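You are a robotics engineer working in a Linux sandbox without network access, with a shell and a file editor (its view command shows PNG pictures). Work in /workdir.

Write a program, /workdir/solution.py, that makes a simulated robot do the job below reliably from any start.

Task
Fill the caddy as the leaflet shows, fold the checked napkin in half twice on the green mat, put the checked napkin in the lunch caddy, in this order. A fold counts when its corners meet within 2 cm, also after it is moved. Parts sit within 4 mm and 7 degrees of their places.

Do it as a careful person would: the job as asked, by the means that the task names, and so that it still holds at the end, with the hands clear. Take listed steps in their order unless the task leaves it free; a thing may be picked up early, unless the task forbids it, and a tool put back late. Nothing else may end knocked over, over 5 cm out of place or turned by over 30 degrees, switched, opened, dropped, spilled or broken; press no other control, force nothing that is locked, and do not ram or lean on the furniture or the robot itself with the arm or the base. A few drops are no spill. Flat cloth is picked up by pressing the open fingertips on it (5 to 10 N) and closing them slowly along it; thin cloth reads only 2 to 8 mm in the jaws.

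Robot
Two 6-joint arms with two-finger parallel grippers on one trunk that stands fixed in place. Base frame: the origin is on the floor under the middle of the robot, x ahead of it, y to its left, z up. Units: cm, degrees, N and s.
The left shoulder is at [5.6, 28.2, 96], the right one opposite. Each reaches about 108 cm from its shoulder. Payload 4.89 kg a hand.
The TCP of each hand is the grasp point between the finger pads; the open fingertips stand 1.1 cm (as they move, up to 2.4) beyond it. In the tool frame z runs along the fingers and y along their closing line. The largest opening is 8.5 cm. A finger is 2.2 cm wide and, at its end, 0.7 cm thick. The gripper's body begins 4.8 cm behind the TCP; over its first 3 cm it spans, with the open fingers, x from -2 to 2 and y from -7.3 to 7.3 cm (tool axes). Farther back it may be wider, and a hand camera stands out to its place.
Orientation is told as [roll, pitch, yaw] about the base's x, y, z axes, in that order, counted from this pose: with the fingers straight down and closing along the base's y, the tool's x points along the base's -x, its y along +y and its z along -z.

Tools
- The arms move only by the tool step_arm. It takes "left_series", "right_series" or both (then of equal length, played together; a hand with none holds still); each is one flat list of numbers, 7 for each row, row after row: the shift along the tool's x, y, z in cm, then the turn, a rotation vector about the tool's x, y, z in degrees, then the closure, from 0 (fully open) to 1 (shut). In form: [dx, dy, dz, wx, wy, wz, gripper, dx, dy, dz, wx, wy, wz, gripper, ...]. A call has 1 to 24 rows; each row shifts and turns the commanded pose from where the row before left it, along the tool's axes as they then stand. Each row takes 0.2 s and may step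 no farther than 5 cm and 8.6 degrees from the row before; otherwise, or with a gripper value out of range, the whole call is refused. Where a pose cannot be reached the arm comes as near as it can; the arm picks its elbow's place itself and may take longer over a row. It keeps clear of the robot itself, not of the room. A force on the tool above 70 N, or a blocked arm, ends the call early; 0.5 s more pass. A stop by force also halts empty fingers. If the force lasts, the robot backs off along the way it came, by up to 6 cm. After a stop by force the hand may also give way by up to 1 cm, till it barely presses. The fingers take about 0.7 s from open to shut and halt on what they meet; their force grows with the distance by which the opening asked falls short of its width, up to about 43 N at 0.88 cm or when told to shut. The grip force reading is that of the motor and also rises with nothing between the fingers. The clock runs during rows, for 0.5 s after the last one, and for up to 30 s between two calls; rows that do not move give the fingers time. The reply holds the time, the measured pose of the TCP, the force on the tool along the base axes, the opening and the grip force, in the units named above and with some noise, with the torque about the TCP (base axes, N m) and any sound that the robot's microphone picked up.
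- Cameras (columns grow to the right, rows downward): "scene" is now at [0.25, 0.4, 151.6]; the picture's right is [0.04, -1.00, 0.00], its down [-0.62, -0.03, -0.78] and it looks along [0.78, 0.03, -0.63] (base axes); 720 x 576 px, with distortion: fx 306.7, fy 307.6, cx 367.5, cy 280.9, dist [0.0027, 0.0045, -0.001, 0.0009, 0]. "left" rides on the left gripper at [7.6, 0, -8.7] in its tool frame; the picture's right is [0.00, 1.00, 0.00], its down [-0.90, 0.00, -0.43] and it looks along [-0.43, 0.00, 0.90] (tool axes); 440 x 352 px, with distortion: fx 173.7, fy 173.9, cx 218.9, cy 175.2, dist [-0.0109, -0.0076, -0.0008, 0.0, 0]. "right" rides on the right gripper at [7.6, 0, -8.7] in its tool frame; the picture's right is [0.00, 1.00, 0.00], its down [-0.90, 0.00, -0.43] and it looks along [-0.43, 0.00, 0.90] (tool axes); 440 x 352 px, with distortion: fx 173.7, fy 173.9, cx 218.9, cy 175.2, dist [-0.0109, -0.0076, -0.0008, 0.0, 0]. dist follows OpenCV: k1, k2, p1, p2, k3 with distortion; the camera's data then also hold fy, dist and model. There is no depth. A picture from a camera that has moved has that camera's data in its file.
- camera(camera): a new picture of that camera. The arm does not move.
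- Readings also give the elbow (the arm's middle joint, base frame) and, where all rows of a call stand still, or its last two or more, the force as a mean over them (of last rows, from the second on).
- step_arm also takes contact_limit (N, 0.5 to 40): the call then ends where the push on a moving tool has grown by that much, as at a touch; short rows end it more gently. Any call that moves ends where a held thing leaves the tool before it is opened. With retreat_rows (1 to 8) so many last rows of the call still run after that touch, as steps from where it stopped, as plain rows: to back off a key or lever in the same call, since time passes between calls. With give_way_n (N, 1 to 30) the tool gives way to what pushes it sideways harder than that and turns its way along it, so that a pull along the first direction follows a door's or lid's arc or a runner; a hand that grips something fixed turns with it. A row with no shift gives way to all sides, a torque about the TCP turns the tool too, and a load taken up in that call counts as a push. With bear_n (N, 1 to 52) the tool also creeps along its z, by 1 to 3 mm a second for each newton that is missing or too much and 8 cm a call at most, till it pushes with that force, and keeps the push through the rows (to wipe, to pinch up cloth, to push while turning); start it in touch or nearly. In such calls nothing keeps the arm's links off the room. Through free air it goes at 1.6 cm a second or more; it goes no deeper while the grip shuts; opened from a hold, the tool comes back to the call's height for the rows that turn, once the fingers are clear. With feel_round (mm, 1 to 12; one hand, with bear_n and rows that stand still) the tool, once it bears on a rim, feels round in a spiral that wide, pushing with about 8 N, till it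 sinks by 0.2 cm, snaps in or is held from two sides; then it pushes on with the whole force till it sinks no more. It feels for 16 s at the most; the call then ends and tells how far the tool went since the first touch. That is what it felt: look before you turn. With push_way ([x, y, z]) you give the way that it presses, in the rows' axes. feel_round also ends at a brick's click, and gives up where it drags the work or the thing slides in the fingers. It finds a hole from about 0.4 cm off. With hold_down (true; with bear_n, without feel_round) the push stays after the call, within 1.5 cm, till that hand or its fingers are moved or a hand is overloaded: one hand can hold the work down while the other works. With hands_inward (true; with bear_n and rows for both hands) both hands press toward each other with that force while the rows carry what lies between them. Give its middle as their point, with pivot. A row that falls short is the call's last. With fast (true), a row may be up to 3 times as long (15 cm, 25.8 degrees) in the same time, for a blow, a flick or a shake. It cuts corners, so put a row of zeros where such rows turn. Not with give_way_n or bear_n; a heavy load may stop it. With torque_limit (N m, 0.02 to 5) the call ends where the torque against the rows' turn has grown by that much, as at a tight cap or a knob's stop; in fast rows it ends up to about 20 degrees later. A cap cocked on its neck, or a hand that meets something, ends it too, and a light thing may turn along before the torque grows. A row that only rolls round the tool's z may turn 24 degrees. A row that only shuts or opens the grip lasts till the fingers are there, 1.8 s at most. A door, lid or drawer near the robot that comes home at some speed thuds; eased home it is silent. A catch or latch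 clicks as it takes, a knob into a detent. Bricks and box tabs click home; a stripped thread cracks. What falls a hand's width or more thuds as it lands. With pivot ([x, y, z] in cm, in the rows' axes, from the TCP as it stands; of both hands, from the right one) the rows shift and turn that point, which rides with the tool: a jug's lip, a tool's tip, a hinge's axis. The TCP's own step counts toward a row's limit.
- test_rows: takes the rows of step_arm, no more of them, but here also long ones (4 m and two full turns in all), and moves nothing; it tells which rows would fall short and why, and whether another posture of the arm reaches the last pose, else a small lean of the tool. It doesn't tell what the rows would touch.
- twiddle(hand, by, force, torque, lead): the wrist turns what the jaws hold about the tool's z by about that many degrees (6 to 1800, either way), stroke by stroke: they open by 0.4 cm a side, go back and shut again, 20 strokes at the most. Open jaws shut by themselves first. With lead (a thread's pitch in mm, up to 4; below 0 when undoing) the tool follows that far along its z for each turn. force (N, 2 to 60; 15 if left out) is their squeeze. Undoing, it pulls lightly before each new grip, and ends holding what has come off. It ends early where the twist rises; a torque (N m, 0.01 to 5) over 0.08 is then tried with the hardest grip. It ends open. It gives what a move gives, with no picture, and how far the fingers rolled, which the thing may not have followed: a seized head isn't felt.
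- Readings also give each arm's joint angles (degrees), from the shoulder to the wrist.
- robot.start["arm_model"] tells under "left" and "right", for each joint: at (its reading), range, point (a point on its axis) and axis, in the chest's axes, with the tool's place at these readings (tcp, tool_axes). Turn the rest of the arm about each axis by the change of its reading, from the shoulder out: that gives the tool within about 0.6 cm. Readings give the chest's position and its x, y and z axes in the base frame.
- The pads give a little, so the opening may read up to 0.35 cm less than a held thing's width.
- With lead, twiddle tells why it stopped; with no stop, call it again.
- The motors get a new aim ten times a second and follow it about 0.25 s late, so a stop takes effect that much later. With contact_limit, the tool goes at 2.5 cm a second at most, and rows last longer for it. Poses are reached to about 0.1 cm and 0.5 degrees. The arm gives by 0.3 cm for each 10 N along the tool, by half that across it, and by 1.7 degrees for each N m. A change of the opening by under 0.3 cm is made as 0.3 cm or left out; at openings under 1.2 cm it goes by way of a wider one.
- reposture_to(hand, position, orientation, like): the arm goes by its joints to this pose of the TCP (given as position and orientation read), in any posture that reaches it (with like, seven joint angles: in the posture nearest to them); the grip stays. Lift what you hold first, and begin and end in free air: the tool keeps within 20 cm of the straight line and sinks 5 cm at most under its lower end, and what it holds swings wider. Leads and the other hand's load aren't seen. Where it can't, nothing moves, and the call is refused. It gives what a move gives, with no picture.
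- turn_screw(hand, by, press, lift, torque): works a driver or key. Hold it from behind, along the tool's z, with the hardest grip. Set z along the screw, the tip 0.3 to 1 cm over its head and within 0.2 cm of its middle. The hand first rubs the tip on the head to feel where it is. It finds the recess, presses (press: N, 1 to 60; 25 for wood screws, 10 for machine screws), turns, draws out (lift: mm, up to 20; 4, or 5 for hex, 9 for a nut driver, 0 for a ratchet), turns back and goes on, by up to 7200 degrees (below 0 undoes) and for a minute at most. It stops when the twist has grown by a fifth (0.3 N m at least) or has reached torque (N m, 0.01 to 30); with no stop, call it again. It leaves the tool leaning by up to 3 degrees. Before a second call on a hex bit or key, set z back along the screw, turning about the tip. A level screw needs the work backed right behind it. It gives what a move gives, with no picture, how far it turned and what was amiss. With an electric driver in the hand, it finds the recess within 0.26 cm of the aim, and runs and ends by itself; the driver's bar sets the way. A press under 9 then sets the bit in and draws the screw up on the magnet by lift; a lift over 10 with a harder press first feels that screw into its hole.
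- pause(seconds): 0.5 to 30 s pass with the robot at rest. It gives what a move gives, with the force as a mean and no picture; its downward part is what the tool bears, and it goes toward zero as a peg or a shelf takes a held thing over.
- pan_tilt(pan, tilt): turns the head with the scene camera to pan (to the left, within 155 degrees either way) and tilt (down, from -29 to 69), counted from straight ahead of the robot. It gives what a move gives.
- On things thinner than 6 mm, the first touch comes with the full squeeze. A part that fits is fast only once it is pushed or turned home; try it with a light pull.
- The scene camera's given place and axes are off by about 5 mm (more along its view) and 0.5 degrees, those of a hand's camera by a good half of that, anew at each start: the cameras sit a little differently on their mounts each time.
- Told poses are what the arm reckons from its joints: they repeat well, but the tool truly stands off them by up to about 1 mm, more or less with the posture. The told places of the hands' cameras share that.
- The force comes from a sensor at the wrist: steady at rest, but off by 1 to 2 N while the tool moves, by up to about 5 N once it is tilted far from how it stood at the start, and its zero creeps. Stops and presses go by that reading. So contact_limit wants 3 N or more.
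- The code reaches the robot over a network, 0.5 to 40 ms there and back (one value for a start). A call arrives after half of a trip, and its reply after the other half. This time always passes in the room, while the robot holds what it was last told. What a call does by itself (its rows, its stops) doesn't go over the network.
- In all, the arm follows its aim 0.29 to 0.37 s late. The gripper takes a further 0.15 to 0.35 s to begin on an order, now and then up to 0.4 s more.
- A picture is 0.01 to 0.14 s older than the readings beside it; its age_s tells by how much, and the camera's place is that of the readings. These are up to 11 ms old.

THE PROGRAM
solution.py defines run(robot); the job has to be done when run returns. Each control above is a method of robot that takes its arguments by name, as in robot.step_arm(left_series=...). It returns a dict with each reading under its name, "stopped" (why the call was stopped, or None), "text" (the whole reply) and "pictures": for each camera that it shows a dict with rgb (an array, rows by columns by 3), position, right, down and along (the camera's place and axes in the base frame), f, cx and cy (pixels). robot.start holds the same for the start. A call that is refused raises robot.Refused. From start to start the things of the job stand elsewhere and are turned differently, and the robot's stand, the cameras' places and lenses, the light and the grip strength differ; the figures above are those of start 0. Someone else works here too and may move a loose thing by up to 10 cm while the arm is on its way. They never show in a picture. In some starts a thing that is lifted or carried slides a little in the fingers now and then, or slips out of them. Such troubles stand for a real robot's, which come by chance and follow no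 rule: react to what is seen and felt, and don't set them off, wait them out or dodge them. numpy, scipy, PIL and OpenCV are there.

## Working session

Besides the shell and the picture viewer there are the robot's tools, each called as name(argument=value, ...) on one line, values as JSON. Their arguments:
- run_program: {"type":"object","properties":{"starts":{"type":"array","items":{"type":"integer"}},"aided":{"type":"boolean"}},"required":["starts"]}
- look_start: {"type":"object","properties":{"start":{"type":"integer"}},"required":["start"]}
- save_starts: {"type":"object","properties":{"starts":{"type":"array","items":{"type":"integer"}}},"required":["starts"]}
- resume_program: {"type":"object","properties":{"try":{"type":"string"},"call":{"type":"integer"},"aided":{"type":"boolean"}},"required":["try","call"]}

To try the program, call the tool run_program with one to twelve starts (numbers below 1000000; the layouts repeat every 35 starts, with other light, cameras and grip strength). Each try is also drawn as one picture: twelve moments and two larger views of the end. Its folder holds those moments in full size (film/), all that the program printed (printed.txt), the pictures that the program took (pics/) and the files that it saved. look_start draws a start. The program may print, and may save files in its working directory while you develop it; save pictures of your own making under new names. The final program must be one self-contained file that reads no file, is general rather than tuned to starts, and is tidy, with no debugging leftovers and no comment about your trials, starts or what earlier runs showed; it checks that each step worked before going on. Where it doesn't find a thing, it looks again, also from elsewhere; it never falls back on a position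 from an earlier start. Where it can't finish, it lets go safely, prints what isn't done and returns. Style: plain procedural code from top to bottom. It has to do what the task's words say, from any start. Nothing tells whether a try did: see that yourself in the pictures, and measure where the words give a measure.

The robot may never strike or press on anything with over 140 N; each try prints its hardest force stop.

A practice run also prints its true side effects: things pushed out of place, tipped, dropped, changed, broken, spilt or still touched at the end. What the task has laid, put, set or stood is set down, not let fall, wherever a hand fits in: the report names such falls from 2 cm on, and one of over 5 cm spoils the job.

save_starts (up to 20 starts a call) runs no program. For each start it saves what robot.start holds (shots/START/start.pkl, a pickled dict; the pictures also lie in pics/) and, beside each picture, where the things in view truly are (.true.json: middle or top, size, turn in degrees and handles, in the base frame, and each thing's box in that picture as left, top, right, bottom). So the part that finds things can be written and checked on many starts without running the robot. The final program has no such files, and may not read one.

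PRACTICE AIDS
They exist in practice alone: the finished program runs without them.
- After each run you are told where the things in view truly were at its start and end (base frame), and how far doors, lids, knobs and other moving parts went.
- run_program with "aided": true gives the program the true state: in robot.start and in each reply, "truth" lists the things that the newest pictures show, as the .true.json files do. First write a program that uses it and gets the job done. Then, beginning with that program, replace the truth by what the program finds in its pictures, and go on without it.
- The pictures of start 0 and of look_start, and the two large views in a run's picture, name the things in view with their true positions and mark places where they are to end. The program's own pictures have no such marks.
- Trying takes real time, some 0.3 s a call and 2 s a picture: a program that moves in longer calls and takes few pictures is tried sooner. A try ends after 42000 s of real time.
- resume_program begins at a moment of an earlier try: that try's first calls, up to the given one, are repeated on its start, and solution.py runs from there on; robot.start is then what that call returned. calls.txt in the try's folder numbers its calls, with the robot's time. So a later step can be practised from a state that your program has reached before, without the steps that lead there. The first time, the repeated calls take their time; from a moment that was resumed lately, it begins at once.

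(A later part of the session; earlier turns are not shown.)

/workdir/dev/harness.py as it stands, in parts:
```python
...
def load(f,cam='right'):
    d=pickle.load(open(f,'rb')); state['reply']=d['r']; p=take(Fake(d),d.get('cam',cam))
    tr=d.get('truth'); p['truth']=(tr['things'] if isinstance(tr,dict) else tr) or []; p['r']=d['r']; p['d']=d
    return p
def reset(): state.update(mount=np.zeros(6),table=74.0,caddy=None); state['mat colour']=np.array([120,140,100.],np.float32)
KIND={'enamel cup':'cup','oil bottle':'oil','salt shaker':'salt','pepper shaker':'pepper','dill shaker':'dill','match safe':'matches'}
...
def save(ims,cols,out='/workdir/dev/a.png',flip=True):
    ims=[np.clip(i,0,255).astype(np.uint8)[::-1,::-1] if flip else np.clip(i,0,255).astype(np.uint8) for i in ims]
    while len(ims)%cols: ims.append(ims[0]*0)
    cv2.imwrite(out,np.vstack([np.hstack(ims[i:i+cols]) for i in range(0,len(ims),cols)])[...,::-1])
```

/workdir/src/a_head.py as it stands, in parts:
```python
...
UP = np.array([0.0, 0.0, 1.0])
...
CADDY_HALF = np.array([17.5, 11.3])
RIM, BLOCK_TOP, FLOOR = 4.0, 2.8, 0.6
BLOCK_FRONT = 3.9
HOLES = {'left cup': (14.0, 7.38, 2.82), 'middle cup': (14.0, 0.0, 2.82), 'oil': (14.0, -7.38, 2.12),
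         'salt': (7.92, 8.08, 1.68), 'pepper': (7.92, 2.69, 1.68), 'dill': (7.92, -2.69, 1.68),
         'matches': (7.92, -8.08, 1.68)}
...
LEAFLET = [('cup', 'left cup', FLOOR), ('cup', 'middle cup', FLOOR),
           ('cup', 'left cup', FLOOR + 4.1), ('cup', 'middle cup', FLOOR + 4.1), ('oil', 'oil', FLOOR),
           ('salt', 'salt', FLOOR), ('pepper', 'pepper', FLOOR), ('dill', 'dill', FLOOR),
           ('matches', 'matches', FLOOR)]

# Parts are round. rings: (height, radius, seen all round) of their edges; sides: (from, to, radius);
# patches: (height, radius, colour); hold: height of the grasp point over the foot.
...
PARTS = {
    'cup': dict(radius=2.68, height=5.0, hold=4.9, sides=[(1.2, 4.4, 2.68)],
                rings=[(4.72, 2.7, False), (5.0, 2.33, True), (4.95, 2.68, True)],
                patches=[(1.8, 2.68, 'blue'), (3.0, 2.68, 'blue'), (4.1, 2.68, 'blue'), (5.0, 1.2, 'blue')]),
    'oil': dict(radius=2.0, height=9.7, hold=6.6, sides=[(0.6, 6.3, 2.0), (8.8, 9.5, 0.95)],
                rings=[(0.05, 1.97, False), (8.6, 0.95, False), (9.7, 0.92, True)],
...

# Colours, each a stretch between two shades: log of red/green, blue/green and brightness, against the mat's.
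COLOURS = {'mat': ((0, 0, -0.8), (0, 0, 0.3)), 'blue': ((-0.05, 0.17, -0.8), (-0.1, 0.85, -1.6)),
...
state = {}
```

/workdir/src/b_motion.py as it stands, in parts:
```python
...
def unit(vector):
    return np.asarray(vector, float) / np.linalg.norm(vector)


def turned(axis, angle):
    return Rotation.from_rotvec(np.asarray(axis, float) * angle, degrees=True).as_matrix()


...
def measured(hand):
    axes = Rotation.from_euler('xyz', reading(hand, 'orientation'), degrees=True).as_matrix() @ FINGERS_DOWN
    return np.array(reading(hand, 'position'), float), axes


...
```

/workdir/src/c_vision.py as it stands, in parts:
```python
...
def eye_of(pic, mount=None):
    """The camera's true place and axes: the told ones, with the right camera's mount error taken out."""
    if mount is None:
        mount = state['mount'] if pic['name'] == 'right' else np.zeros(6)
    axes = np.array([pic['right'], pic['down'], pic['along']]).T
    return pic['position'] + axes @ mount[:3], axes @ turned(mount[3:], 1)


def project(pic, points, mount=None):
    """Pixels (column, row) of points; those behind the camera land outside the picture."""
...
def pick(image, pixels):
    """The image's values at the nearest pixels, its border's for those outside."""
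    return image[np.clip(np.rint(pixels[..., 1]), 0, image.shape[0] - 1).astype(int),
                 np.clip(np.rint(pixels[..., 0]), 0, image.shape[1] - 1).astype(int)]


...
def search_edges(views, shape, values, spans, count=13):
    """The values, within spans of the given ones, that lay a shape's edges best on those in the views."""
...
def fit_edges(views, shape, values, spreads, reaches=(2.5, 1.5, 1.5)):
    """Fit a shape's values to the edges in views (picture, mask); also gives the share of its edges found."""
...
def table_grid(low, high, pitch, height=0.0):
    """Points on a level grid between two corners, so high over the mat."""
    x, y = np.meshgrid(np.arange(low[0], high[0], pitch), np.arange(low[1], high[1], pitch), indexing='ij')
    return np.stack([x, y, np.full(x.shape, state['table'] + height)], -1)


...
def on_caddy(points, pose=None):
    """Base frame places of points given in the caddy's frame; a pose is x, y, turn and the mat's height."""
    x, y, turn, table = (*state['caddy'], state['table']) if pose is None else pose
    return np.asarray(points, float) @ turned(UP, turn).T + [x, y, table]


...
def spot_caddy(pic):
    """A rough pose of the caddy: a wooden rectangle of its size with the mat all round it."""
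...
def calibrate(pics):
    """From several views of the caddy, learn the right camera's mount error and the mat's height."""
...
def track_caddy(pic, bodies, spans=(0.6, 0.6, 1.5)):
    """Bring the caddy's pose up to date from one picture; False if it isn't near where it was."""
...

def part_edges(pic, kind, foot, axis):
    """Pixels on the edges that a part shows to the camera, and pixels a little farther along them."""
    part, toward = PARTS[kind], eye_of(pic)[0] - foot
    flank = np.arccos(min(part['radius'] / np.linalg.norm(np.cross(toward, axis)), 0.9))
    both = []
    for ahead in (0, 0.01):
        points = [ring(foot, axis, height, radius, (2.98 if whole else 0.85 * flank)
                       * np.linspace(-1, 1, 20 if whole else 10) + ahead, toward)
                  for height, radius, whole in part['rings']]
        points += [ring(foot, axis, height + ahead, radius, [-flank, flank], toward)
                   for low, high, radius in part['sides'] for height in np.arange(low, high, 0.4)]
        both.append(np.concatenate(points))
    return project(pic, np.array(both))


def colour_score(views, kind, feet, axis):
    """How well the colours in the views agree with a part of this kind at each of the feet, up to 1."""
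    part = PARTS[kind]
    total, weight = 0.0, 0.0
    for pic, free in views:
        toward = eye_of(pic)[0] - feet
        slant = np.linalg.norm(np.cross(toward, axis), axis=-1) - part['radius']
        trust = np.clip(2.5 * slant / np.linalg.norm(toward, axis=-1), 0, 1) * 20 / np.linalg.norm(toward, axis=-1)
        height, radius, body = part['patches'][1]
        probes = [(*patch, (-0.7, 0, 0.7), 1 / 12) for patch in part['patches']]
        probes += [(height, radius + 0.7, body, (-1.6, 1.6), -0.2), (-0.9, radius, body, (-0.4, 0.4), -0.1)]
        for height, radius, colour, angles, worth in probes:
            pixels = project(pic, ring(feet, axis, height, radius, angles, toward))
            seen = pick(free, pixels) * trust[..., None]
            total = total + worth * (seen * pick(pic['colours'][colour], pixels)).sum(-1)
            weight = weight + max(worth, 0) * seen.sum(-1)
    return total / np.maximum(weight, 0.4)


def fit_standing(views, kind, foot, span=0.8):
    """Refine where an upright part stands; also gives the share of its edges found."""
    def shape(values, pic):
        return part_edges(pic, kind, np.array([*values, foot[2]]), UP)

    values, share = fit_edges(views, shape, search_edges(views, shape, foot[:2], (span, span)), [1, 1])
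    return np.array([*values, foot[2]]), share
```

```bash
cd /workdir; sed -i 's/^BLOCK_FRONT = 3.9/BLOCK_FRONT = 4.12/' src/a_head.py; python - <<'E'
import pickle,numpy as np
A=[]
for s in range(35):
    st=pickle.load(open(f'shots/{s}/start.pkl','rb')); A.append(st['left_position']+st['right_position']+st['left_orientation']+st['right_orientation'])
A=np.array(A); print(A.min(0),A.max(0),sep='\n')
E
cat > dev/t4.py <<'E'
exec(open('/workdir/dev/harness.py').read())
from scipy.ndimage import maximum_filter
def truth_parts(p): return [(KIND[t['name']],np.array(t['centre'])-UP*PARTS[KIND[t['name']]]['height']/2) for t in p['truth'] if t['name'] in KIND and 'centre' in t]
S={}
for s in (4,1,11,18):
    reset(); P=[load(f'runs/013_start{s}/v{i}.pkl') for i in range(9)]
    state['caddy']=spot_caddy(P[0]); track_caddy(P[0],[],(1.2,1.2,3)); calibrate(P[:5])
    c=np.array([t['centre'][:2] for t in P[0]['truth'] if t['name']=='lunch caddy' and 'centre' in t][0]); bias=state['caddy'][:2]-c
    groups=[('v0',[P[0]]),('multi',[P[0],P[5],P[6],P[7],P[8]])]+[(f[-10:-4],[load(f)]) for f in sorted(glob.glob(f'runs/013_start{s}/pre*.pkl')+glob.glob(f'runs/013_start{s}/at*.pkl'))]
    for name,pics in groups:
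        views=[(p,p['free']) for p in pics]; tp=[x for x in truth_parts(pics[0]) if x[1][2]<74.2]
        if name[-5:-3]=='at':
            k,f=min(tp,key=lambda x:np.linalg.norm(x[1][:2]-pics[0]['r']['right_position'][:2])); e,sh=fit_standing(views,k,np.r_[f[:2]+0.3,state['table']])
            print(s,name,k,(e-f)[:2]-bias,round(sh,2),round(float(colour_score(views,k,e[None],UP)[0]),2)); continue
        t0=time.time(); grid=table_grid(c+[-24,-36],c+[20,40],0.5); out=[]
        inside=(np.abs(grid[...,:2]-c)<CADDY_HALF+1).all(-1)
        for k in PARTS:
            sc=colour_score(views,k,grid,UP); sc[inside]=0
            for i,j in np.argwhere((sc==maximum_filter(sc,9))&(sc>0.4)):
                e,sh=fit_standing(views,k,grid[i,j]); m=[f for kk,f in tp if kk==k and np.linalg.norm(f-e)<1.0]
                S.setdefault(('multi' if name=='multi' else 'single',k,bool(m)),[]).append((sc[i,j],sh,colour_score(views,k,e[None],UP)[0],np.linalg.norm((e-m[0])[:2]-bias) if m else 0))
        if name in('v0','multi'): print(s,name,time.time()-t0)
for k in sorted(S):
    a=np.array(S[k]); print(k,len(a),'min',a.min(0),'med',np.median(a,0),'max',a.max(0),'prod',(a[:,1]*a[:,2]).min().round(2),(a[:,1]*a[:,2]).max().round(2))
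E
python dev/t4.py
```

```text
[ 51.8   14.96  98.62  50.15 -39.53  98.38  -0.1   -0.2   -0.3   -0.2
  -0.2   -0.1 ]
[ 7.1620e+01  3.7470e+01  1.0921e+02  7.1080e+01 -1.2290e+01  1.0894e+02
  1.0000e-01  1.0000e-01  1.0000e-01  1.0000e-01  1.0000e-01  1.0000e-01]
4 v0 7.523386716842651
4 multi 17.67659020423889
4 /at0_0 cup [-0.26 -0.02] 0.58 1.0
4 /at1_0 cup [-0.27 -0.21] 0.52 1.0
4 /at2_0 cup [-0.43 -0.08] 0.51 0.92
4 /at3_0 cup [-0.38  0.06] 0.36 0.67
4 /at4_0 oil [-0.06  0.08] 0.5 0.96
4 /at5_0 salt [-0.12  0.01] 0.63 0.87
4 /at6_0 pepper [-0.1  -0.03] 0.56 0.84
4 /at7_0 dill [-0.09 -0.02] 0.54 0.95
4 /at8_0 matches [-0.08  0.08] 0.62 1.0
1 v0 7.082423686981201
1 multi 22.339608430862427
1 /at0_0 cup [-0.16 -0.02] 0.52 0.97
1 /at1_0 cup [-0.1  -0.11] 0.62 1.0
1 /at2_0 cup [-0.17  0.24] 0.5 0.99
1 /at3_0 cup [ 0.05 -0.29] 0.41 1.0
1 /at4_0 oil [0.01 0.14] 0.43 0.99
1 /at5_0 salt [-0.06 -0.01] 0.56 0.84
1 /at6_0 pepper [0.01 0.05] 0.5 0.9
1 /at7_0 dill [ 0.01 -0.01] 0.51 0.88
1 /at8_0 matches [-0.08 -0.02] 0.42 1.0
11 v0 7.045425653457642
11 multi 12.703506708145142
11 /at0_0 cup [-0.19  0.05] 0.48 1.0
18 v0 5.7851855754852295
18 multi 12.79969334602356
18 /at0_0 cup [-0.37 -0.03] 0.55 0.96
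18 /at1_0 cup [-0.46 -0.18] 0.45 0.96
18 /at2_0 cup [-0.56 -0.15] 0.53 0.94
18 /at3_0 cup [-0.37 -0.21] 0.45 1.0
('multi', 'cup', False) 5 min [0.47 0.22 0.25 0.  ] med [0.56 0.23 0.38 0.  ] max [0.66 0.36 0.56 0.  ] prod 0.08 0.17
('multi', 'cup', True) 16 min [0.58 0.55 0.56 0.03] med [0.78 0.65 0.82 0.06] max [0.97 0.79 0.97 0.17] prod 0.36 0.67
('multi', 'dill', True) 4 min [0.68 0.54 0.8  0.04] med [0.8  0.6  0.81 0.06] max [0.88 0.63 0.94 0.1 ] prod 0.44 0.59
('multi', 'matches', True) 4 min [0.78 0.54 0.83 0.08] med [0.82 0.62 0.86 0.11] max [0.89 0.68 0.92 0.17] prod 0.48 0.61
('multi', 'oil', True) 4 min [0.84 0.54 0.9  0.06] med [0.92 0.59 0.93 0.1 ] max [0.99 0.68 0.97 0.15] prod 0.51 0.61
('multi', 'pepper', False) 1 min [0.43 0.34 0.21 0.  ] med [0.43 0.34 0.21 0.  ] max [0.43 0.34 0.21 0.  ] prod 0.07 0.07
('multi', 'pepper', True) 4 min [0.73 0.6  0.8  0.01] med [0.85 0.61 0.87 0.05] max [0.89 0.66 0.89 0.08] prod 0.5 0.59
('multi', 'salt', False) 49 min [ 0.4   0.2  -0.01  0.  ] med [0.46 0.32 0.33 0.  ] max [0.59 0.67 0.55 0.  ] prod -0.0 0.18
('multi', 'salt', True) 4 min [0.69 0.54 0.72 0.01] med [0.82 0.61 0.83 0.06] max [0.9  0.65 0.89 0.08] prod 0.39 0.58
('single', 'cup', False) 54 min [0.4  0.14 0.18 0.  ] med [0.68 0.31 0.48 0.  ] max [1.   0.65 0.87 0.  ] prod 0.02 0.34
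('single', 'cup', True) 34 min [0.51 0.44 0.5  0.02] med [0.96 0.64 0.98 0.14] max [1.   0.8  1.   0.48] prod 0.26 0.8
('single', 'dill', False) 3 min [0.42 0.34 0.34 0.  ] med [0.44 0.36 0.39 0.  ] max [0.51 0.46 0.42 0.  ] prod 0.12 0.19
('single', 'dill', True) 21 min [0.57 0.41 0.59 0.04] med [0.94 0.65 0.94 0.09] max [1.   0.87 1.   0.95] prod 0.26 0.8
('single', 'matches', False) 67 min [ 0.4   0.   -0.03  0.  ] med [0.48 0.38 0.38 0.  ] max [0.83 0.61 0.86 0.  ] prod -0.01 0.38
('single', 'matches', True) 12 min [0.78 0.31 0.58 0.03] med [1.   0.72 1.   0.16] max [1.   0.91 1.   0.92] prod 0.18 0.91
('single', 'oil', False) 10 min [0.42 0.31 0.07 0.  ] med [0.48 0.42 0.44 0.  ] max [0.85 0.51 0.59 0.  ] prod 0.03 0.3
('single', 'oil', True) 11 min [0.92 0.5  0.83 0.1 ] med [0.98 0.58 0.92 0.28] max [1.   0.72 1.   0.47] prod 0.44 0.71
('single', 'pepper', False) 13 min [0.41 0.19 0.14 0.  ] med [0.51 0.34 0.34 0.  ] max [0.82 0.6  0.64 0.  ] prod 0.04 0.38
('single', 'pepper', True) 19 min [0.52 0.48 0.47 0.04] med [0.79 0.69 0.82 0.11] max [0.98 0.85 0.99 0.64] prod 0.26 0.84
('single', 'salt', False) 536 min [ 0.4   0.   -0.25  0.  ] med [0.49 0.37 0.26 0.  ] max [0.89 0.81 0.78 0.  ] prod -0.13 0.45
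('single', 'salt', True) 13 min [0.76 0.34 0.65 0.05] med [0.86 0.72 0.86 0.1 ] max [0.97 0.84 0.96 0.51] prod 0.22 0.79
```

```bash
cd /workdir; cat > dev/t5.py <<'E'
exec(open('/workdir/dev/harness.py').read())
def truth_parts(p): return [(KIND[t['name']],np.array(t['centre'])-UP*PARTS[KIND[t['name']]]['height']/2) for t in p['truth'] if t['name'] in KIND and 'centre' in t]
s=4; reset(); P=[load(f'runs/013_start{s}/v{i}.pkl') for i in range(5)]
state['caddy']=spot_caddy(P[0]); track_caddy(P[0],[],(1.2,1.2,3)); calibrate(P[:5])
ims=[]
for n in (0,2,4,5,7,8):
    p=load(f'runs/013_start{s}/at{n}_0.pkl'); k,f=min(truth_parts(p),key=lambda x:np.linalg.norm(x[1][:2]-p['r']['right_position'][:2]))
    f=f+[-0.1,-0.13,-0.06]
    px=part_edges(p,k,f,UP)[0]; K=6; x0,y0=170,150
    im=cv2.resize(np.clip(255*(p['rgb'][y0:y0+150,x0:x0+100]/255)**0.7,0,255),None,fx=K,fy=K,interpolation=cv2.INTER_CUBIC)
    for q in px: cv2.circle(im,(int((q[0]-x0+0.5)*K),int((q[1]-y0+0.5)*K)),2,(255,0,255) if pick(p['free'],q) else (255,255,0),-1)
    ims.append(im)
save(ims,3)
E
python dev/t5.py
```

```text
(no output)
```

View /workdir/dev/a.png

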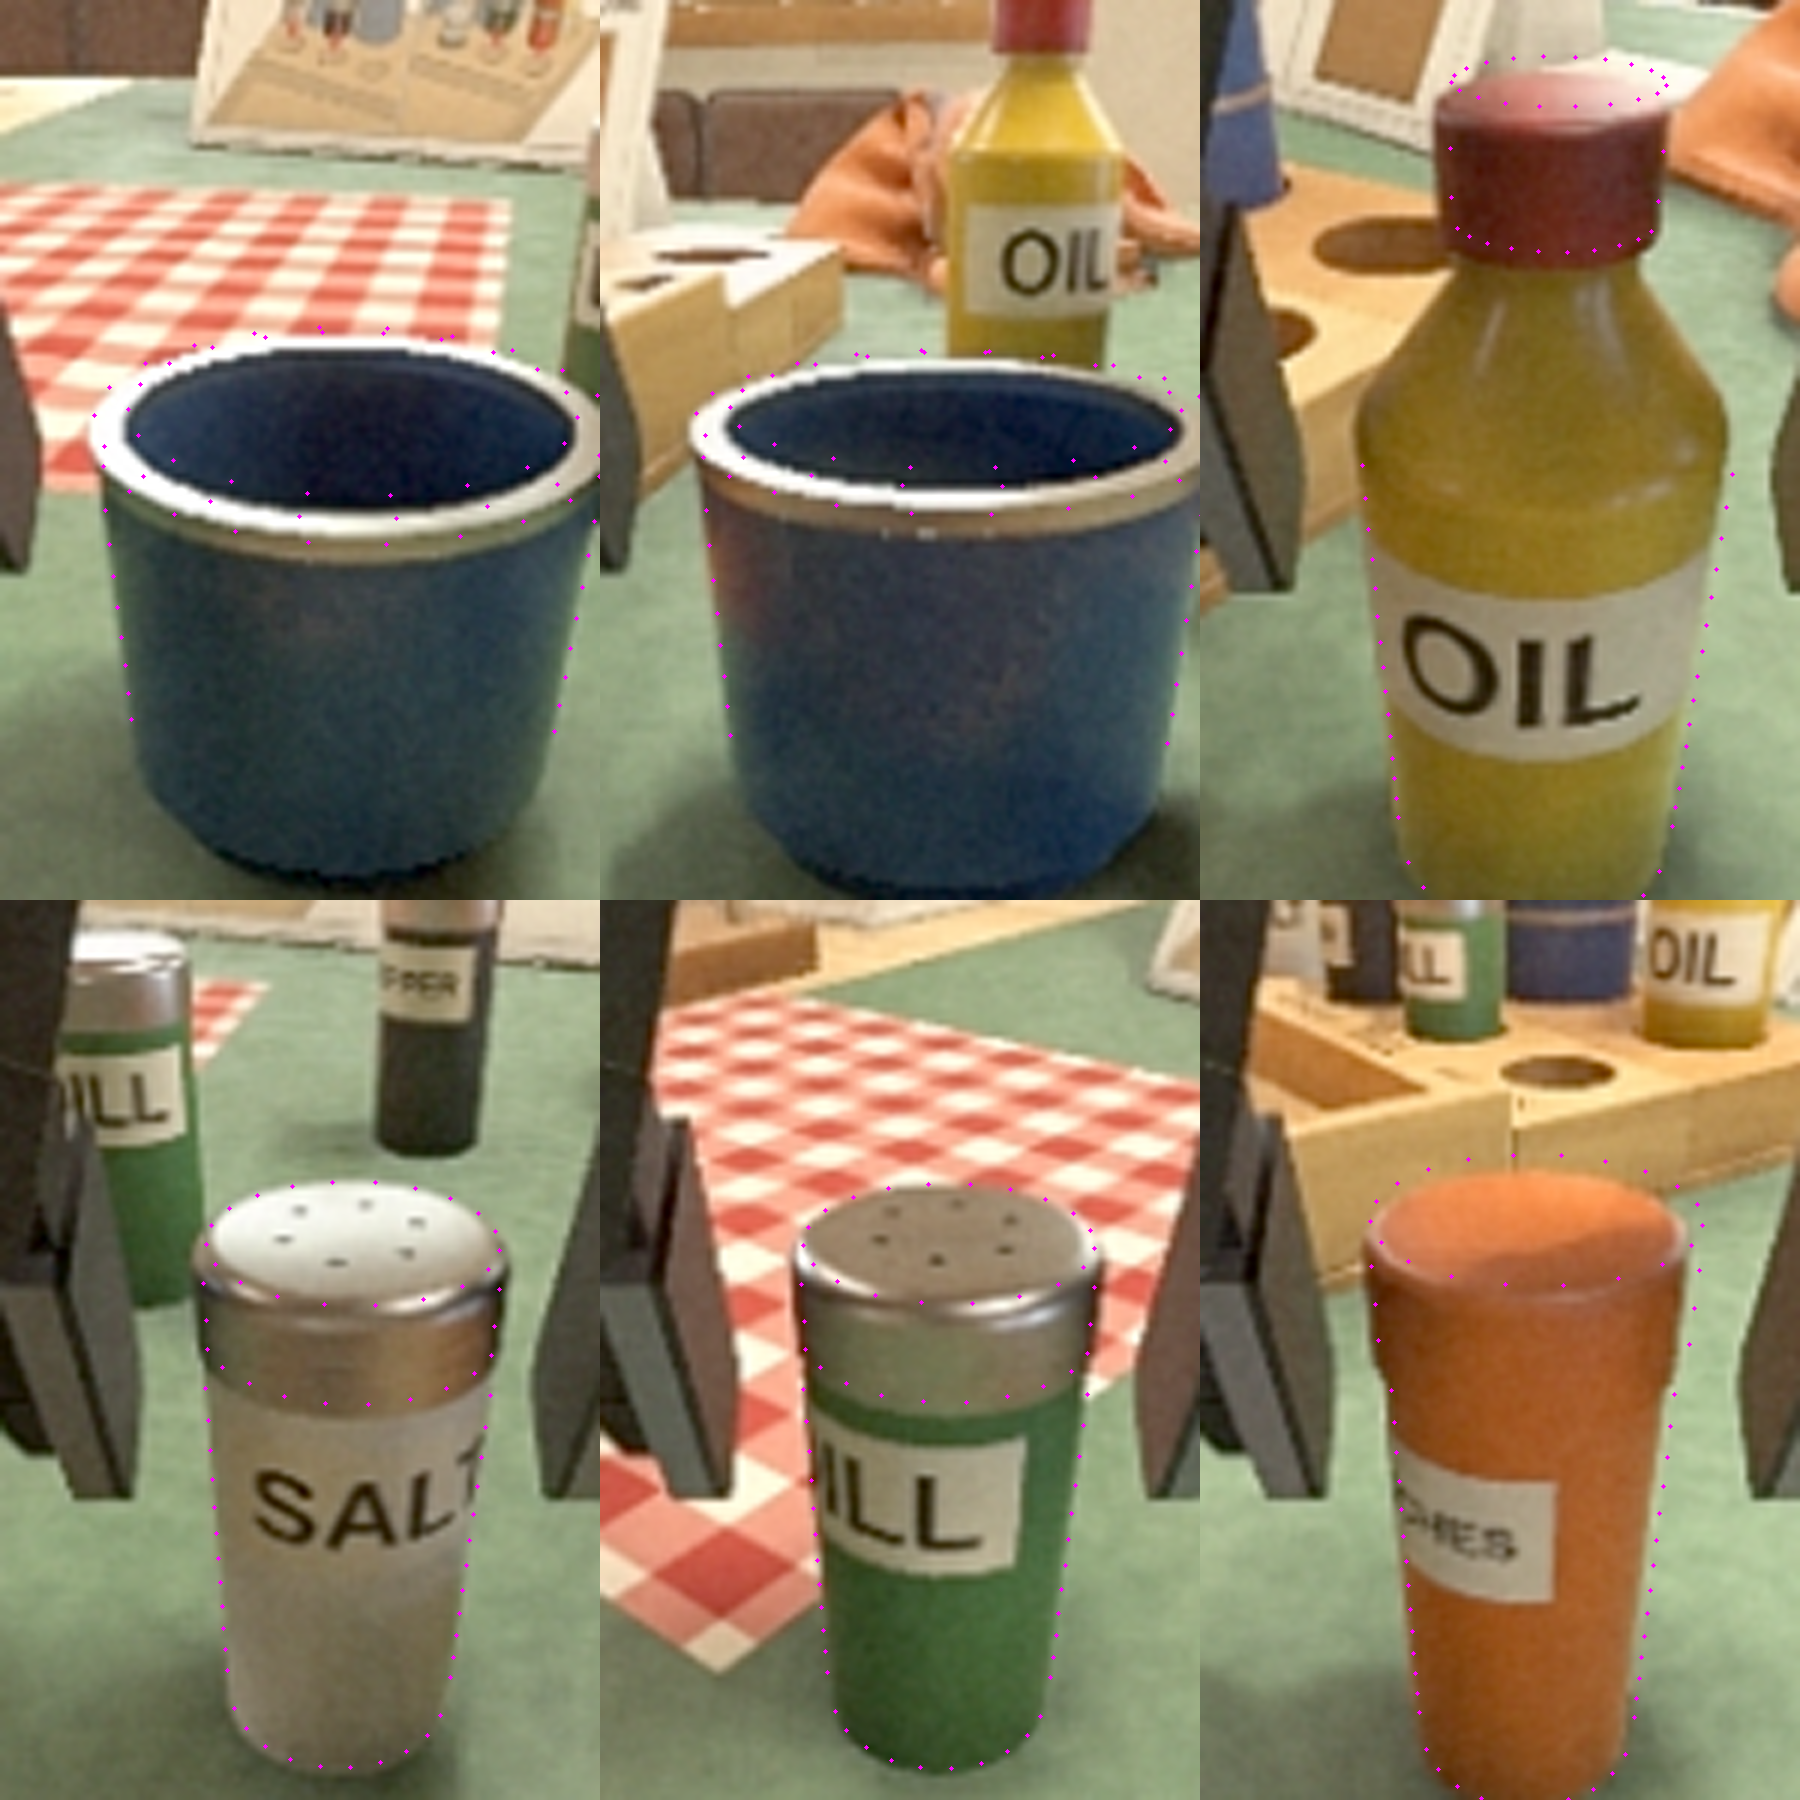

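```bash
cd /workdir; python - <<'E'
s=open('src/a_head.py').read()
a=s.index("# Parts are round."); b=s.index("# Colours, each")
s=s[:a]+'''# Parts are round. rings: (height, radius, from, to) of their edges, in degrees round from the side in view;
# sides: (from, to, radius); patches: (height, radius, colour); hold: height of the grasp point over the foot.
SHAKER = dict(radius=1.56, height=6.7, hold=5.6, sides=[(0.5, 5.2, 1.56), (5.7, 6.2, 1.5)],
              rings=[(0.05, 1.53, 6, 66), (5.5, 1.55, 6, 66), (6.5, 1.45, 100, 174)])
PARTS = {
    'cup': dict(radius=2.68, height=5.0, hold=4.9, sides=[(1.2, 4.4, 2.68)],
                rings=[(0.0, 2.27, 4, 36), (4.6, 2.7, 6, 66), (4.9, 2.4, 6, 66), (4.8, 2.4, 100, 174), (4.9, 2.68, 90, 170)],
                patches=[(1.8, 2.68, 'blue'), (3.0, 2.68, 'blue'), (4.1, 2.68, 'blue'), (5.0, 1.2, 'blue')]),
    'oil': dict(radius=2.0, height=9.7, hold=6.6, sides=[(0.6, 6.3, 2.0), (8.7, 9.4, 0.97)],
                rings=[(0.05, 1.97, 6, 66), (8.5, 0.97, 10, 60), (9.6, 0.92, 105, 170)],
                patches=[(1.2, 2.0, 'yellow'), (2.6, 2.0, 'yellow'), (7.1, 1.7, 'yellow'), (9.7, 0.3, 'red')]),
    'matches': dict(radius=1.6, height=7.6, hold=6.6, sides=[(0.5, 5.8, 1.54), (6.3, 7.3, 1.6)],
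                    rings=[(0.05, 1.53, 6, 66), (7.45, 1.55, 100, 174)],
                    patches=[(1.0, 1.56, 'orange'), (2.0, 1.56, 'orange'), (3.1, 1.56, 'orange'),
                             (6.7, 1.65, 'orange')]),
    **{kind: dict(SHAKER, patches=[(0.9, 1.56, colour), (1.8, 1.56, colour), (2.7, 1.56, colour), (6.6, 0.7, 'grey')])
       for kind, colour in (('salt', 'grey'), ('pepper', 'black'), ('dill', 'green'))}}

'''+s[b:]
open('src/a_head.py','w').write(s)
s=open('src/c_vision.py').read()
a=s.index("def part_edges"); b=s.index("def colour_score")
s=s[:a]+'''def part_edges(pic, kind, foot, axis):
    """Pixels on the edges that a part shows to the camera, and pixels a little farther along them."""
    part, toward = PARTS[kind], eye_of(pic)[0] - foot
    front = unit(toward - axis * (toward @ axis))
    flank = np.arccos(min(part['radius'] / (toward @ front), 0.9))
    spots = [(height, radius, side * angle, 0, 0.01) for height, radius, first, last in part['rings']
             for angle in np.radians(np.linspace(first, last, 6)) for side in (-1, 1)]
    spots += [(height, radius, side * flank, 0.01, 0) for low, high, radius in part['sides']
              for height in np.arange(low, high, 0.5) for side in (-1, 1)]
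    height, radius, angle, rise, turn = np.array(spots).T[..., None]
    height, angle = np.array([height, height + rise]), np.array([angle, angle + turn])
    return project(pic, foot + height * axis + radius * (np.cos(angle) * front + np.sin(angle) * np.cross(axis, front)))


'''+s[b:]
open('src/c_vision.py','w').write(s)
E
cat > dev/t6.py <<'E'
exec(open('/workdir/dev/harness.py').read())
def truth_parts(p): return [(KIND[t['name']],np.array(t['centre'])-UP*PARTS[KIND[t['name']]]['height']/2) for t in p['truth'] if t['name'] in KIND and 'centre' in t]
res={}
for s in (4,1,11,18):
    reset(); P=[load(f'runs/013_start{s}/v{i}.pkl') for i in range(9)]
    state['caddy']=spot_caddy(P[0]); track_caddy(P[0],[],(1.2,1.2,3)); calibrate(P[:5])
    for f in sorted(glob.glob(f'runs/013_start{s}/at*.pkl')):
        at=load(f); pre=load(f.replace('/at','/pre')); k,foot=min(truth_parts(at),key=lambda x:np.linalg.norm(x[1][:2]-at['r']['right_position'][:2]))
        views=[(p,p['free']) for p in [at,pre]+([P[5],P[6]] if foot[1]>state['caddy'][1] else [P[7],P[8]])]
        R0,S0=list(PARTS[k]['rings']),list(PARTS[k]['sides'])
        def shape(v,pic):
            PARTS[k]['rings']=[(h+v[2+2*i],r+v[3+2*i],a,b) for i,(h,r,a,b) in enumerate(R0)]
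            PARTS[k]['sides']=[(l,h,r+v[2+2*len(R0)+i]) for i,(l,h,r) in enumerate(S0)]
            return part_edges(pic,k,np.r_[v[:2],state['table']],UP)
        n=2*len(R0)+len(S0)
        v,sh=fit_edges(views,shape,[*foot[:2]]+[0]*n,[1,1]+[0.12]*n,(2.5,2,1.5,1.5))
        PARTS[k]['rings'],PARTS[k]['sides']=R0,S0
        res.setdefault('shaker' if k in('salt','pepper','dill') else k,[]).append([*(v[:2]-foot[:2]),*v[2:],sh])
for k,v in res.items(): print(k); print(np.median(v,0)); print(np.std(v,0))
E
python dev/t6.py
```

```text
cup
[-0.05 -0.04  0.23  0.26  0.17  0.   -0.09 -0.06  0.02 -0.04 -0.08  0.02 -0.02  0.83]
[0.1  0.07 0.21 0.15 0.13 0.03 0.04 0.03 0.04 0.03 0.09 0.21 0.01 0.04]
oil
[-0.06 -0.03 -0.02 -0.02 -0.09  0.01 -0.02  0.04 -0.03  0.06  0.85]
[0.06 0.04 0.06 0.01 0.01 0.03 0.04 0.01 0.02 0.01 0.01]
shaker
[-0.03 -0.08 -0.12 -0.05 -0.11  0.04 -0.02  0.01 -0.04 -0.06  0.75]
[0.1  0.07 0.06 0.05 0.12 0.04 0.04 0.04 0.02 0.08 0.02]
matches
[-0.05 -0.01 -0.16 -0.03 -0.07  0.02 -0.02  0.03  0.85]
[0.1  0.03 0.04 0.02 0.02 0.01 0.01 0.01 0.02]
```

```bash
cd /workdir; python - <<'E'
s=open('src/a_head.py').read()
s=s.replace("4.0, 2.8, 0.6","4.0, 2.9, 0.6")
s=s.replace("sides=[(0.5, 5.2, 1.56), (5.7, 6.2, 1.5)]","sides=[(0.5, 5.2, 1.52), (5.7, 6.3, 1.52)]").replace("[(0.05, 1.53, 6, 66), (5.5, 1.55, 6, 66), (6.5, 1.45, 100, 174)]","[(0.03, 1.48, 6, 66), (5.46, 1.56, 6, 66), (6.58, 1.46, 100, 174)]")
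s=s.replace("sides=[(1.2, 4.4, 2.68)]","sides=[(1.2, 4.4, 2.66)]").replace("[(0.0, 2.27, 4, 36), (4.6, 2.7, 6, 66), (4.9, 2.4, 6, 66), (4.8, 2.4, 100, 174), (4.9, 2.68, 90, 170)]","[(0.0, 2.27, 4, 36), (4.75, 2.7, 6, 66), (4.91, 2.34, 6, 66), (4.92, 2.36, 100, 174),\n                       (4.95, 2.68, 70, 130)]")
s=s.replace("[(0.6, 6.3, 2.0), (8.7, 9.4, 0.97)]","[(0.6, 6.3, 1.97), (8.8, 9.5, 1.02)]").replace("[(0.05, 1.97, 6, 66), (8.5, 0.97, 10, 60), (9.6, 0.92, 105, 170)]","[(0.08, 1.93, 6, 66), (8.51, 0.98, 10, 60), (9.68, 0.96, 105, 170)]")
s=s.replace("[(0.5, 5.8, 1.54), (6.3, 7.3, 1.6)]","[(0.5, 5.8, 1.52), (6.3, 7.3, 1.63)]").replace("[(0.05, 1.53, 6, 66), (7.45, 1.55, 100, 174)]","[(0.02, 1.5, 6, 66), (7.48, 1.57, 100, 174)]")
open('src/a_head.py','w').write(s)
open('src/c_vision.py','a').write('''

def fit_held(pic, kind, foot, axis):
    """Where a held part is now, if it slid along the pads or swung between them; with the share of edges found."""
    position, axes = measured('right')

    def pose(values):
        swing = turned(axes[:, 1], values[2])
        return position + swing @ (foot - position) + axes[:, ::2] @ values[:2], swing @ axis

    def shape(values, pic):
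        return part_edges(pic, kind, *pose(values))

    views = [(pic, pic['free'] * 0 + 1)]
    values, share = fit_edges(views, shape, search_edges(views, shape, np.zeros(3), (0.9, 0.9, 12), 19), [0.5, 0.5, 5])
    return values, share
''')
E
cat > dev/t7.py <<'E'
exec(open('/workdir/dev/harness.py').read())
def truth_parts(p): return [(KIND[t['name']],np.array(t['centre'])-UP*PARTS[KIND[t['name']]]['height']/2) for t in p['truth'] if t['name'] in KIND and 'centre' in t]
ims=[]
for s in (4,1,18):
    reset(); P=[load(f'runs/013_start{s}/v{i}.pkl') for i in range(5)]
    state['caddy']=spot_caddy(P[0]); track_caddy(P[0],[],(1.2,1.2,3)); calibrate(P[:5]); cad=state['caddy'].copy(); placed=[]
    for n in range(9 if s!=18 else 3):
        at=load(f'runs/013_start{s}/at{n}_0.pkl'); k,foot=min(truth_parts(at),key=lambda x:np.linalg.norm(x[1][:2]-at['r']['right_position'][:2]))
        e,sh=fit_standing([(at,at['free'])],k,np.r_[foot[:2]+0.3,state['table']]); p0,A0=measured('right'); line=f'{s} {k:8} {(e-foot)[:2]} {sh:.2f}'
        for tag in ('lift','top','over'):
            p=load(f'runs/013_start{s}/{tag}{n}.pkl'); p1,A1=measured('right'); f1=p1+A1@A0.T@(e-p0); a1=A1@A0.T@UP
            v,sh=fit_held(p,k,f1,a1); line+=f' | {v} {sh:.2f}'
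            if tag=='top':
                state['caddy']=cad+[0.3,-0.3,0.5]; L=[]; log=lambda *a:L.append(a); track_caddy(p,placed+[(k,f1,a1)]); tl=f' T{L[0][1]-cad} {L[0][2]:.2f}'
                if s==1 and n in(1,3,4,5,6,8):
                    px=part_edges(p,k,f1,a1)[0]; K=5; x0,y0=160,120
                    im=cv2.resize(np.clip(255*(p['rgb'][y0:y0+170,x0:x0+120]/255)**0.7,0,255),None,fx=K,fy=K,interpolation=cv2.INTER_CUBIC)
                    for q in px: cv2.circle(im,(int((q[0]-x0+0.5)*K),int((q[1]-y0+0.5)*K)),2,(255,0,255) if pick(p['free'],q) else (255,255,0),-1)
                    ims.append(im)
        print(line+tl); kk,h,z=LEAFLET[n]; state['caddy']=cad; placed.append((kk,on_caddy([*HOLES[h][:2],z]),UP))
save(ims,3)
E
python dev/t7.py
```

```text
4 cup      [-0.06 -0.1 ] 0.78 | [-0.03  0.06 -0.1 ] 0.55 | [-0.06  0.06 -0.22] 0.57 | [-0.02  0.07 -1.59] 0.57 T[0.04 0.01 0.04] 0.98
4 cup      [-0.16 -0.16] 0.64 | [-0.03  0.02 -0.27] 0.66 | [ 0.03 -0.01 -1.58] 0.66 | [ 0.04 -0.1  -1.37] 0.68 T[-0.   -0.02  0.03] 0.99
4 cup      [-0.1  -0.09] 0.68 | [ 0.04  0.05 -1.29] 0.55 | [ 0.06  0.05 -1.35] 0.54 | [ 0.12 -0.01 -0.84] 0.49 T[ 0.04 -0.    0.07] 0.99
4 cup      [-0.11 -0.13] 0.58 | [-0.01  0.06 -0.01] 0.58 | [ 0.08 -0.05 -1.72] 0.57 | [ 0.11 -0.07 -1.34] 0.68 T[-0.01 -0.03  0.05] 1.00
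4 oil      [-0.17 -0.09] 0.70 | [-0.15  0.17  0.89] 0.58 | [-0.14  0.21  1.13] 0.61 | [-0.12  0.16  0.99] 0.70 T[-0.05 -0.01  0.04] 0.98
4 salt     [-0.19 -0.13] 0.80 | [-0.01 -0.05  0.71] 0.75 | [ 0.02 -0.05  0.68] 0.82 | [-0.02 -0.05  0.84] 0.78 T[ 0.   -0.01  0.06] 0.97
4 pepper   [-0.16 -0.17] 0.87 | [-0.05 -0.03  0.55] 0.77 | [-0.03 -0.01  0.77] 0.70 | [ 0.47 -0.5   4.54] 0.58 T[-0.01 -0.    0.  ] 0.98
4 dill     [-0.16 -0.16] 0.85 | [-0.05  0.06  0.68] 0.80 | [ 0.43 -0.28 -4.49] 0.65 | [-0.06 -0.02  0.78] 0.68 T[-0.03 -0.01 -0.  ] 1.00
4 matches  [-0.16 -0.04] 0.92 | [  1.64  -1.1  -14.83] 0.42 | [ 0.86 -0.77  5.28] 0.50 | [ 0.06 -0.21  9.03] 0.42 T[-0.03  0.   -0.09] 0.99
1 cup      [0.16 0.05] 0.64 | [-0.14  0.16  0.2 ] 0.47 | [-0.01  0.04 -0.08] 0.72 | [ 0.07 -0.01 -1.41] 0.66 T[0.02 0.01 0.04] 0.99
1 cup      [0.14 0.04] 0.58 | [ 0.07 -0.02 -1.71] 0.54 | [ 0.06  0.03 -1.55] 0.62 | [ 0.04  0.05 -1.81] 0.50 T[-0.    0.   -0.03] 0.98
1 cup      [0.14 0.05] 0.77 | [-0.12  0.12 -0.1 ] 0.43 | [-0.57  0.58 -1.17] 0.42 | [ 0.53 -0.65  2.39] 0.41 T[0.01 0.02 0.01] 0.97
1 cup      [0.05 0.02] 0.72 | [-0.1   0.07  1.53] 0.69 | [-0.1   0.09 -1.95] 0.57 | [ 0.02  0.01 -1.34] 0.58 T[0.01 0.01 0.01] 1.00
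1 oil      [0.03 0.03] 0.67 | [-0.16  0.22  1.2 ] 0.72 | [-0.18  0.25  1.14] 0.77 | [-0.1   0.21  1.54] 0.78 T[-0.01 -0.01  0.04] 0.98
1 salt     [ 0.04 -0.03] 0.67 | [-0.03  0.05  1.13] 0.65 | [-0.03 -0.02  1.03] 0.63 | [-0.04  0.01  0.61] 0.48 T[0.   0.01 0.05] 0.97
1 pepper   [0.11 0.  ] 0.78 | [ 0.02 -0.01 -0.03] 0.77 | [ 0.79 -0.63 -1.44] 0.53 | [ 0.61 -0.6   4.42] 0.48 T[-0.    0.02 -0.02] 1.00
1 dill     [0.1  0.01] 0.80 | [-0.08  0.09  0.32] 0.65 | [ 0.42 -0.27 -4.42] 0.62 | [ 0.01 -0.1   0.32] 0.73 T[-0.01  0.03 -0.09] 1.00
1 matches  [ 0.02 -0.01] 0.96 | [ 0.15 -0.09 -1.73] 0.76 | [ 0.33 -0.19 -3.  ] 0.74 | [ 0.48 -0.35 -3.98] 0.74 T[-0.02  0.01 -0.06] 1.00
18 cup      [ 0.04 -0.02] 0.78 | [-0.1   0.06  1.36] 0.65 | [ 0.04  0.05 -1.86] 0.59 | [-0.01  0.04 -0.65] 0.72 T[0.02 0.   0.04] 0.97
18 cup      [-0.17 -0.2 ] 0.76 | [-0.09  0.15 -0.58] 0.54 | [-0.05  0.16 -1.46] 0.58 | [-0.15  0.27 -1.78] 0.47 T[-0.02 -0.02  0.03] 0.97
18 cup      [-0.06 -0.04] 0.70 | [ 0.06  0.03 -1.98] 0.62 | [-0.01  0.09 -2.03] 0.74 | [ 0.08 -0.01 -1.57] 0.68 T[0.03 0.01 0.07] 0.96
```

View /workdir/dev/a.png

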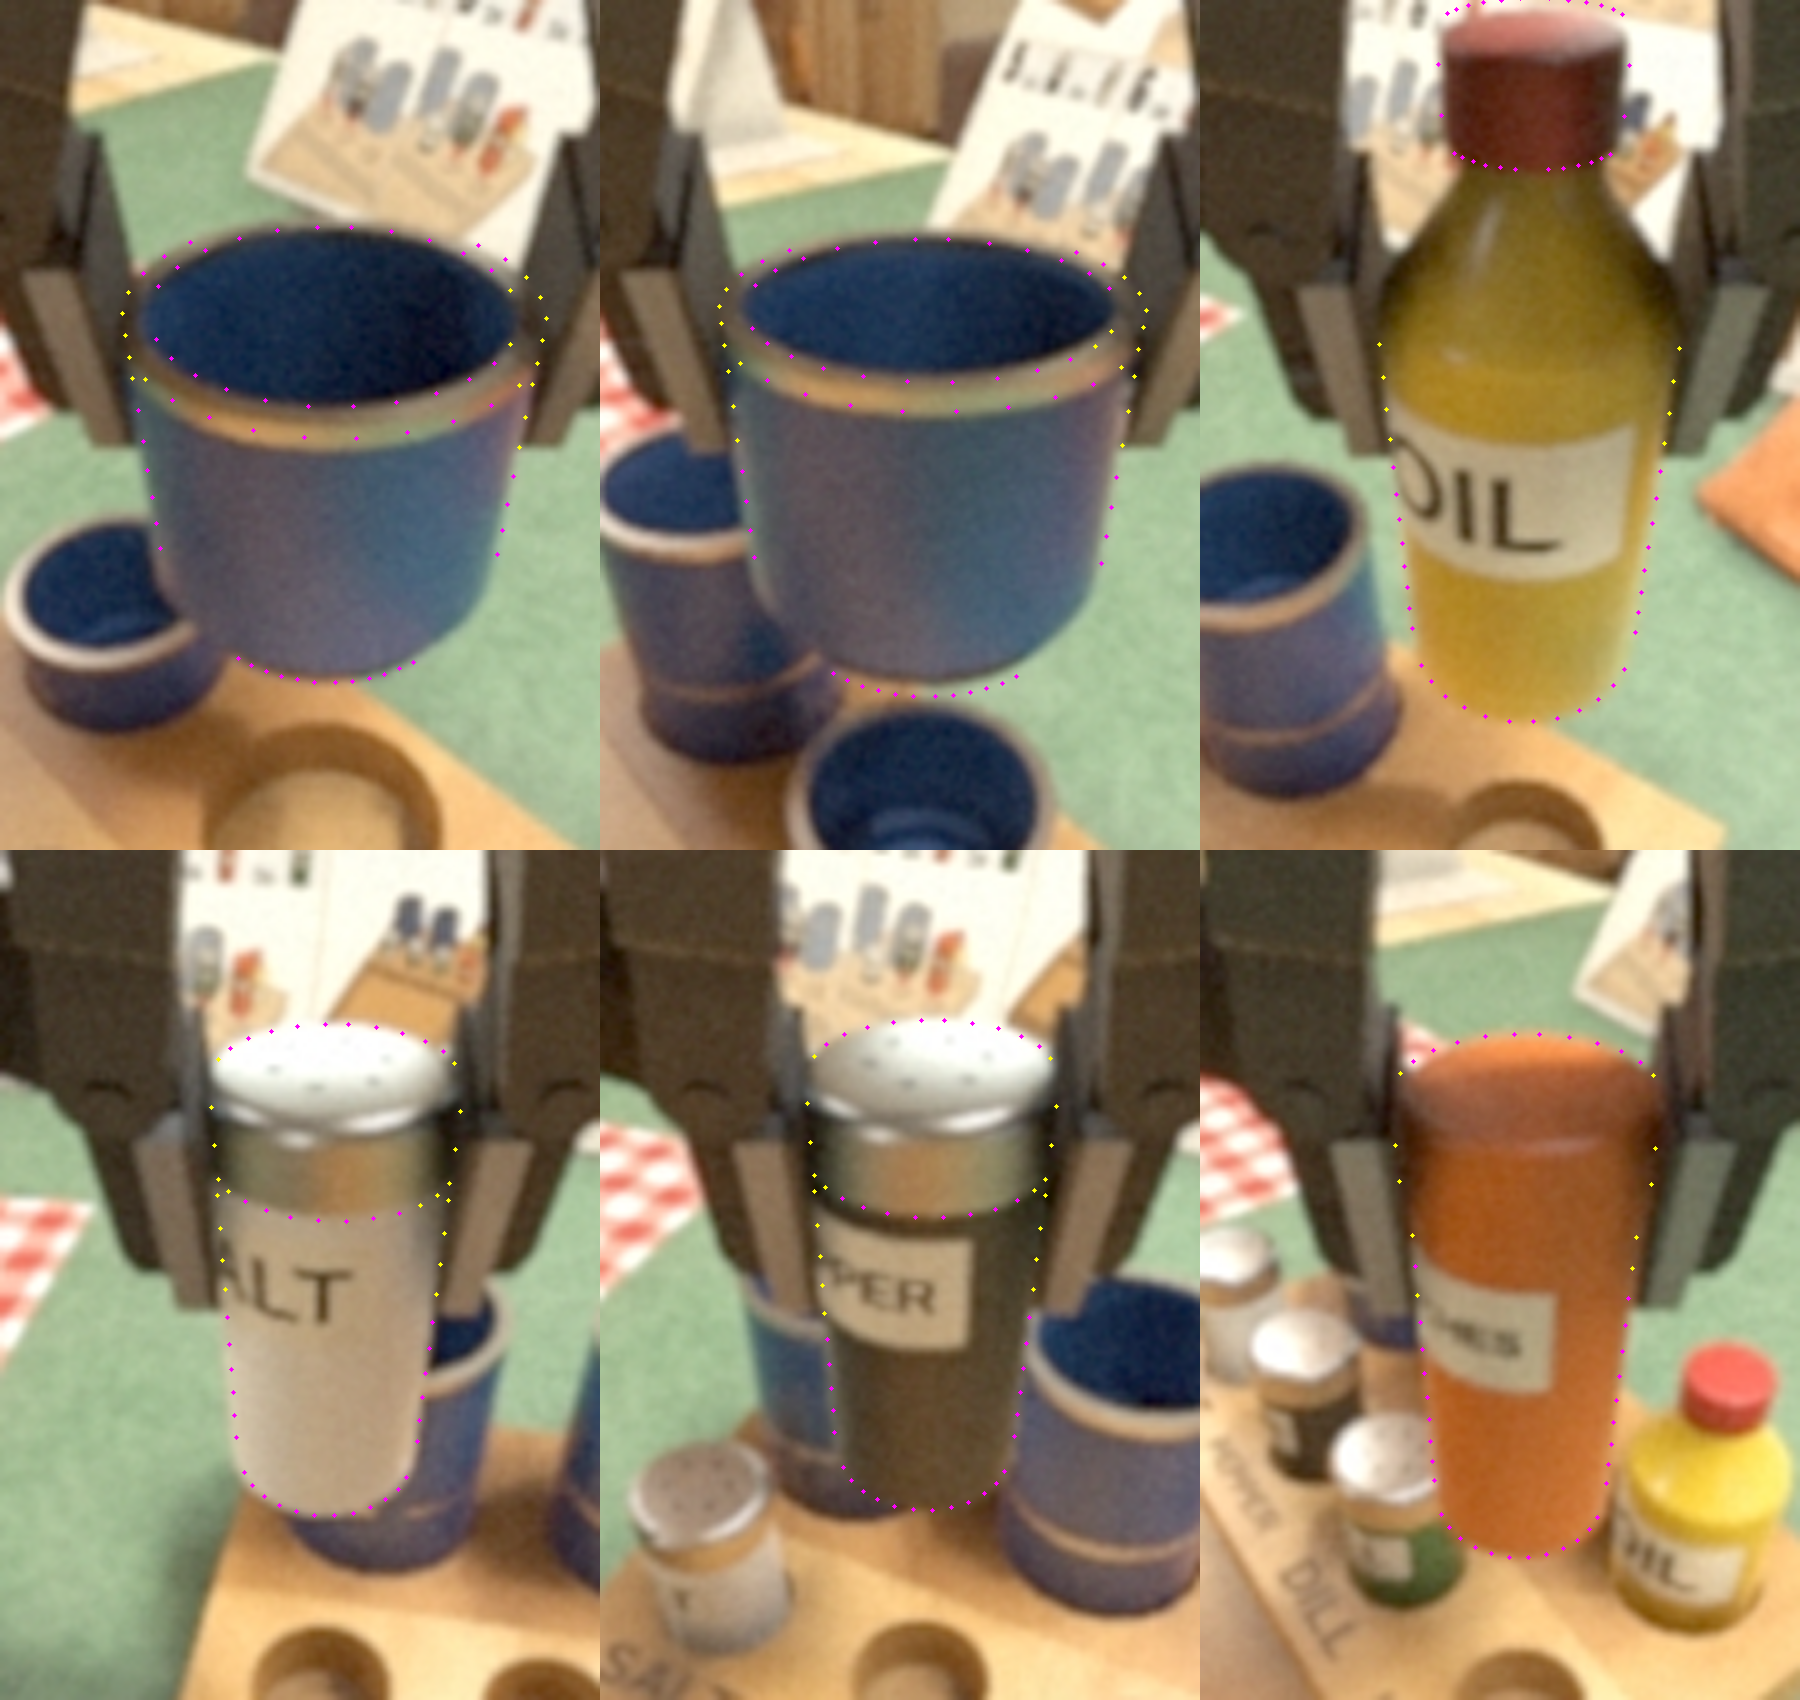

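```bash
cd /workdir; df -h . | tail -1; ls runs/013_start4/pics | head -8; head -5 runs/013_start4/calls.txt; du -sh runs/013_start4/pics; python - <<'E'
import pickle,numpy as np
from PIL import Image
d=pickle.load(open('/workdir/runs/013_start4/v0.pkl','rb'))
import glob
for f in sorted(glob.glob('/workdir/runs/013_start4/pics/*right*.png'))[:3]+sorted(glob.glob('/workdir/runs/013_start4/pics/*right*.jpg'))[:3]: print(f,np.abs(np.array(Image.open(f).convert('RGB')).astype(int)-d['pic']['rgb']).max())
print({k:v for k,v in d['pic'].items() if k!='rgb'})
E
```

```text
/dev/vda        252G  1.9G   80G   3% /
000_left.json
000_left.png
000_right.json
000_right.png
000_scene.json
000_scene.png
002_scene.json
002_scene.png
1 2.7 s step_arm
2 2.7 s camera
3 5.3 s step_arm
4 5.3 s camera
5 7.2 s step_arm
22M	runs/013_start4/pics
/workdir/runs/013_start4/pics/000_right.png 253
/workdir/runs/013_start4/pics/004_right.png 0
/workdir/runs/013_start4/pics/006_right.png 247
{'position': array([ 71.11, -13.01, 109.91]), 'right': array([0.0026, 1.    , 0.0012]), 'down': array([ 0.8625, -0.0028,  0.5059]), 'along': array([ 5.059e-01, -3.000e-04, -8.626e-01]), 'f': 173.7, 'cx': 218.9, 'cy': 175.2, 'fy': 173.9, 'dist': array([-0.0109, -0.0076, -0.0008,  0.    ,  0.    ]), 'model': 'radial', 'age_s': 0.026}
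```

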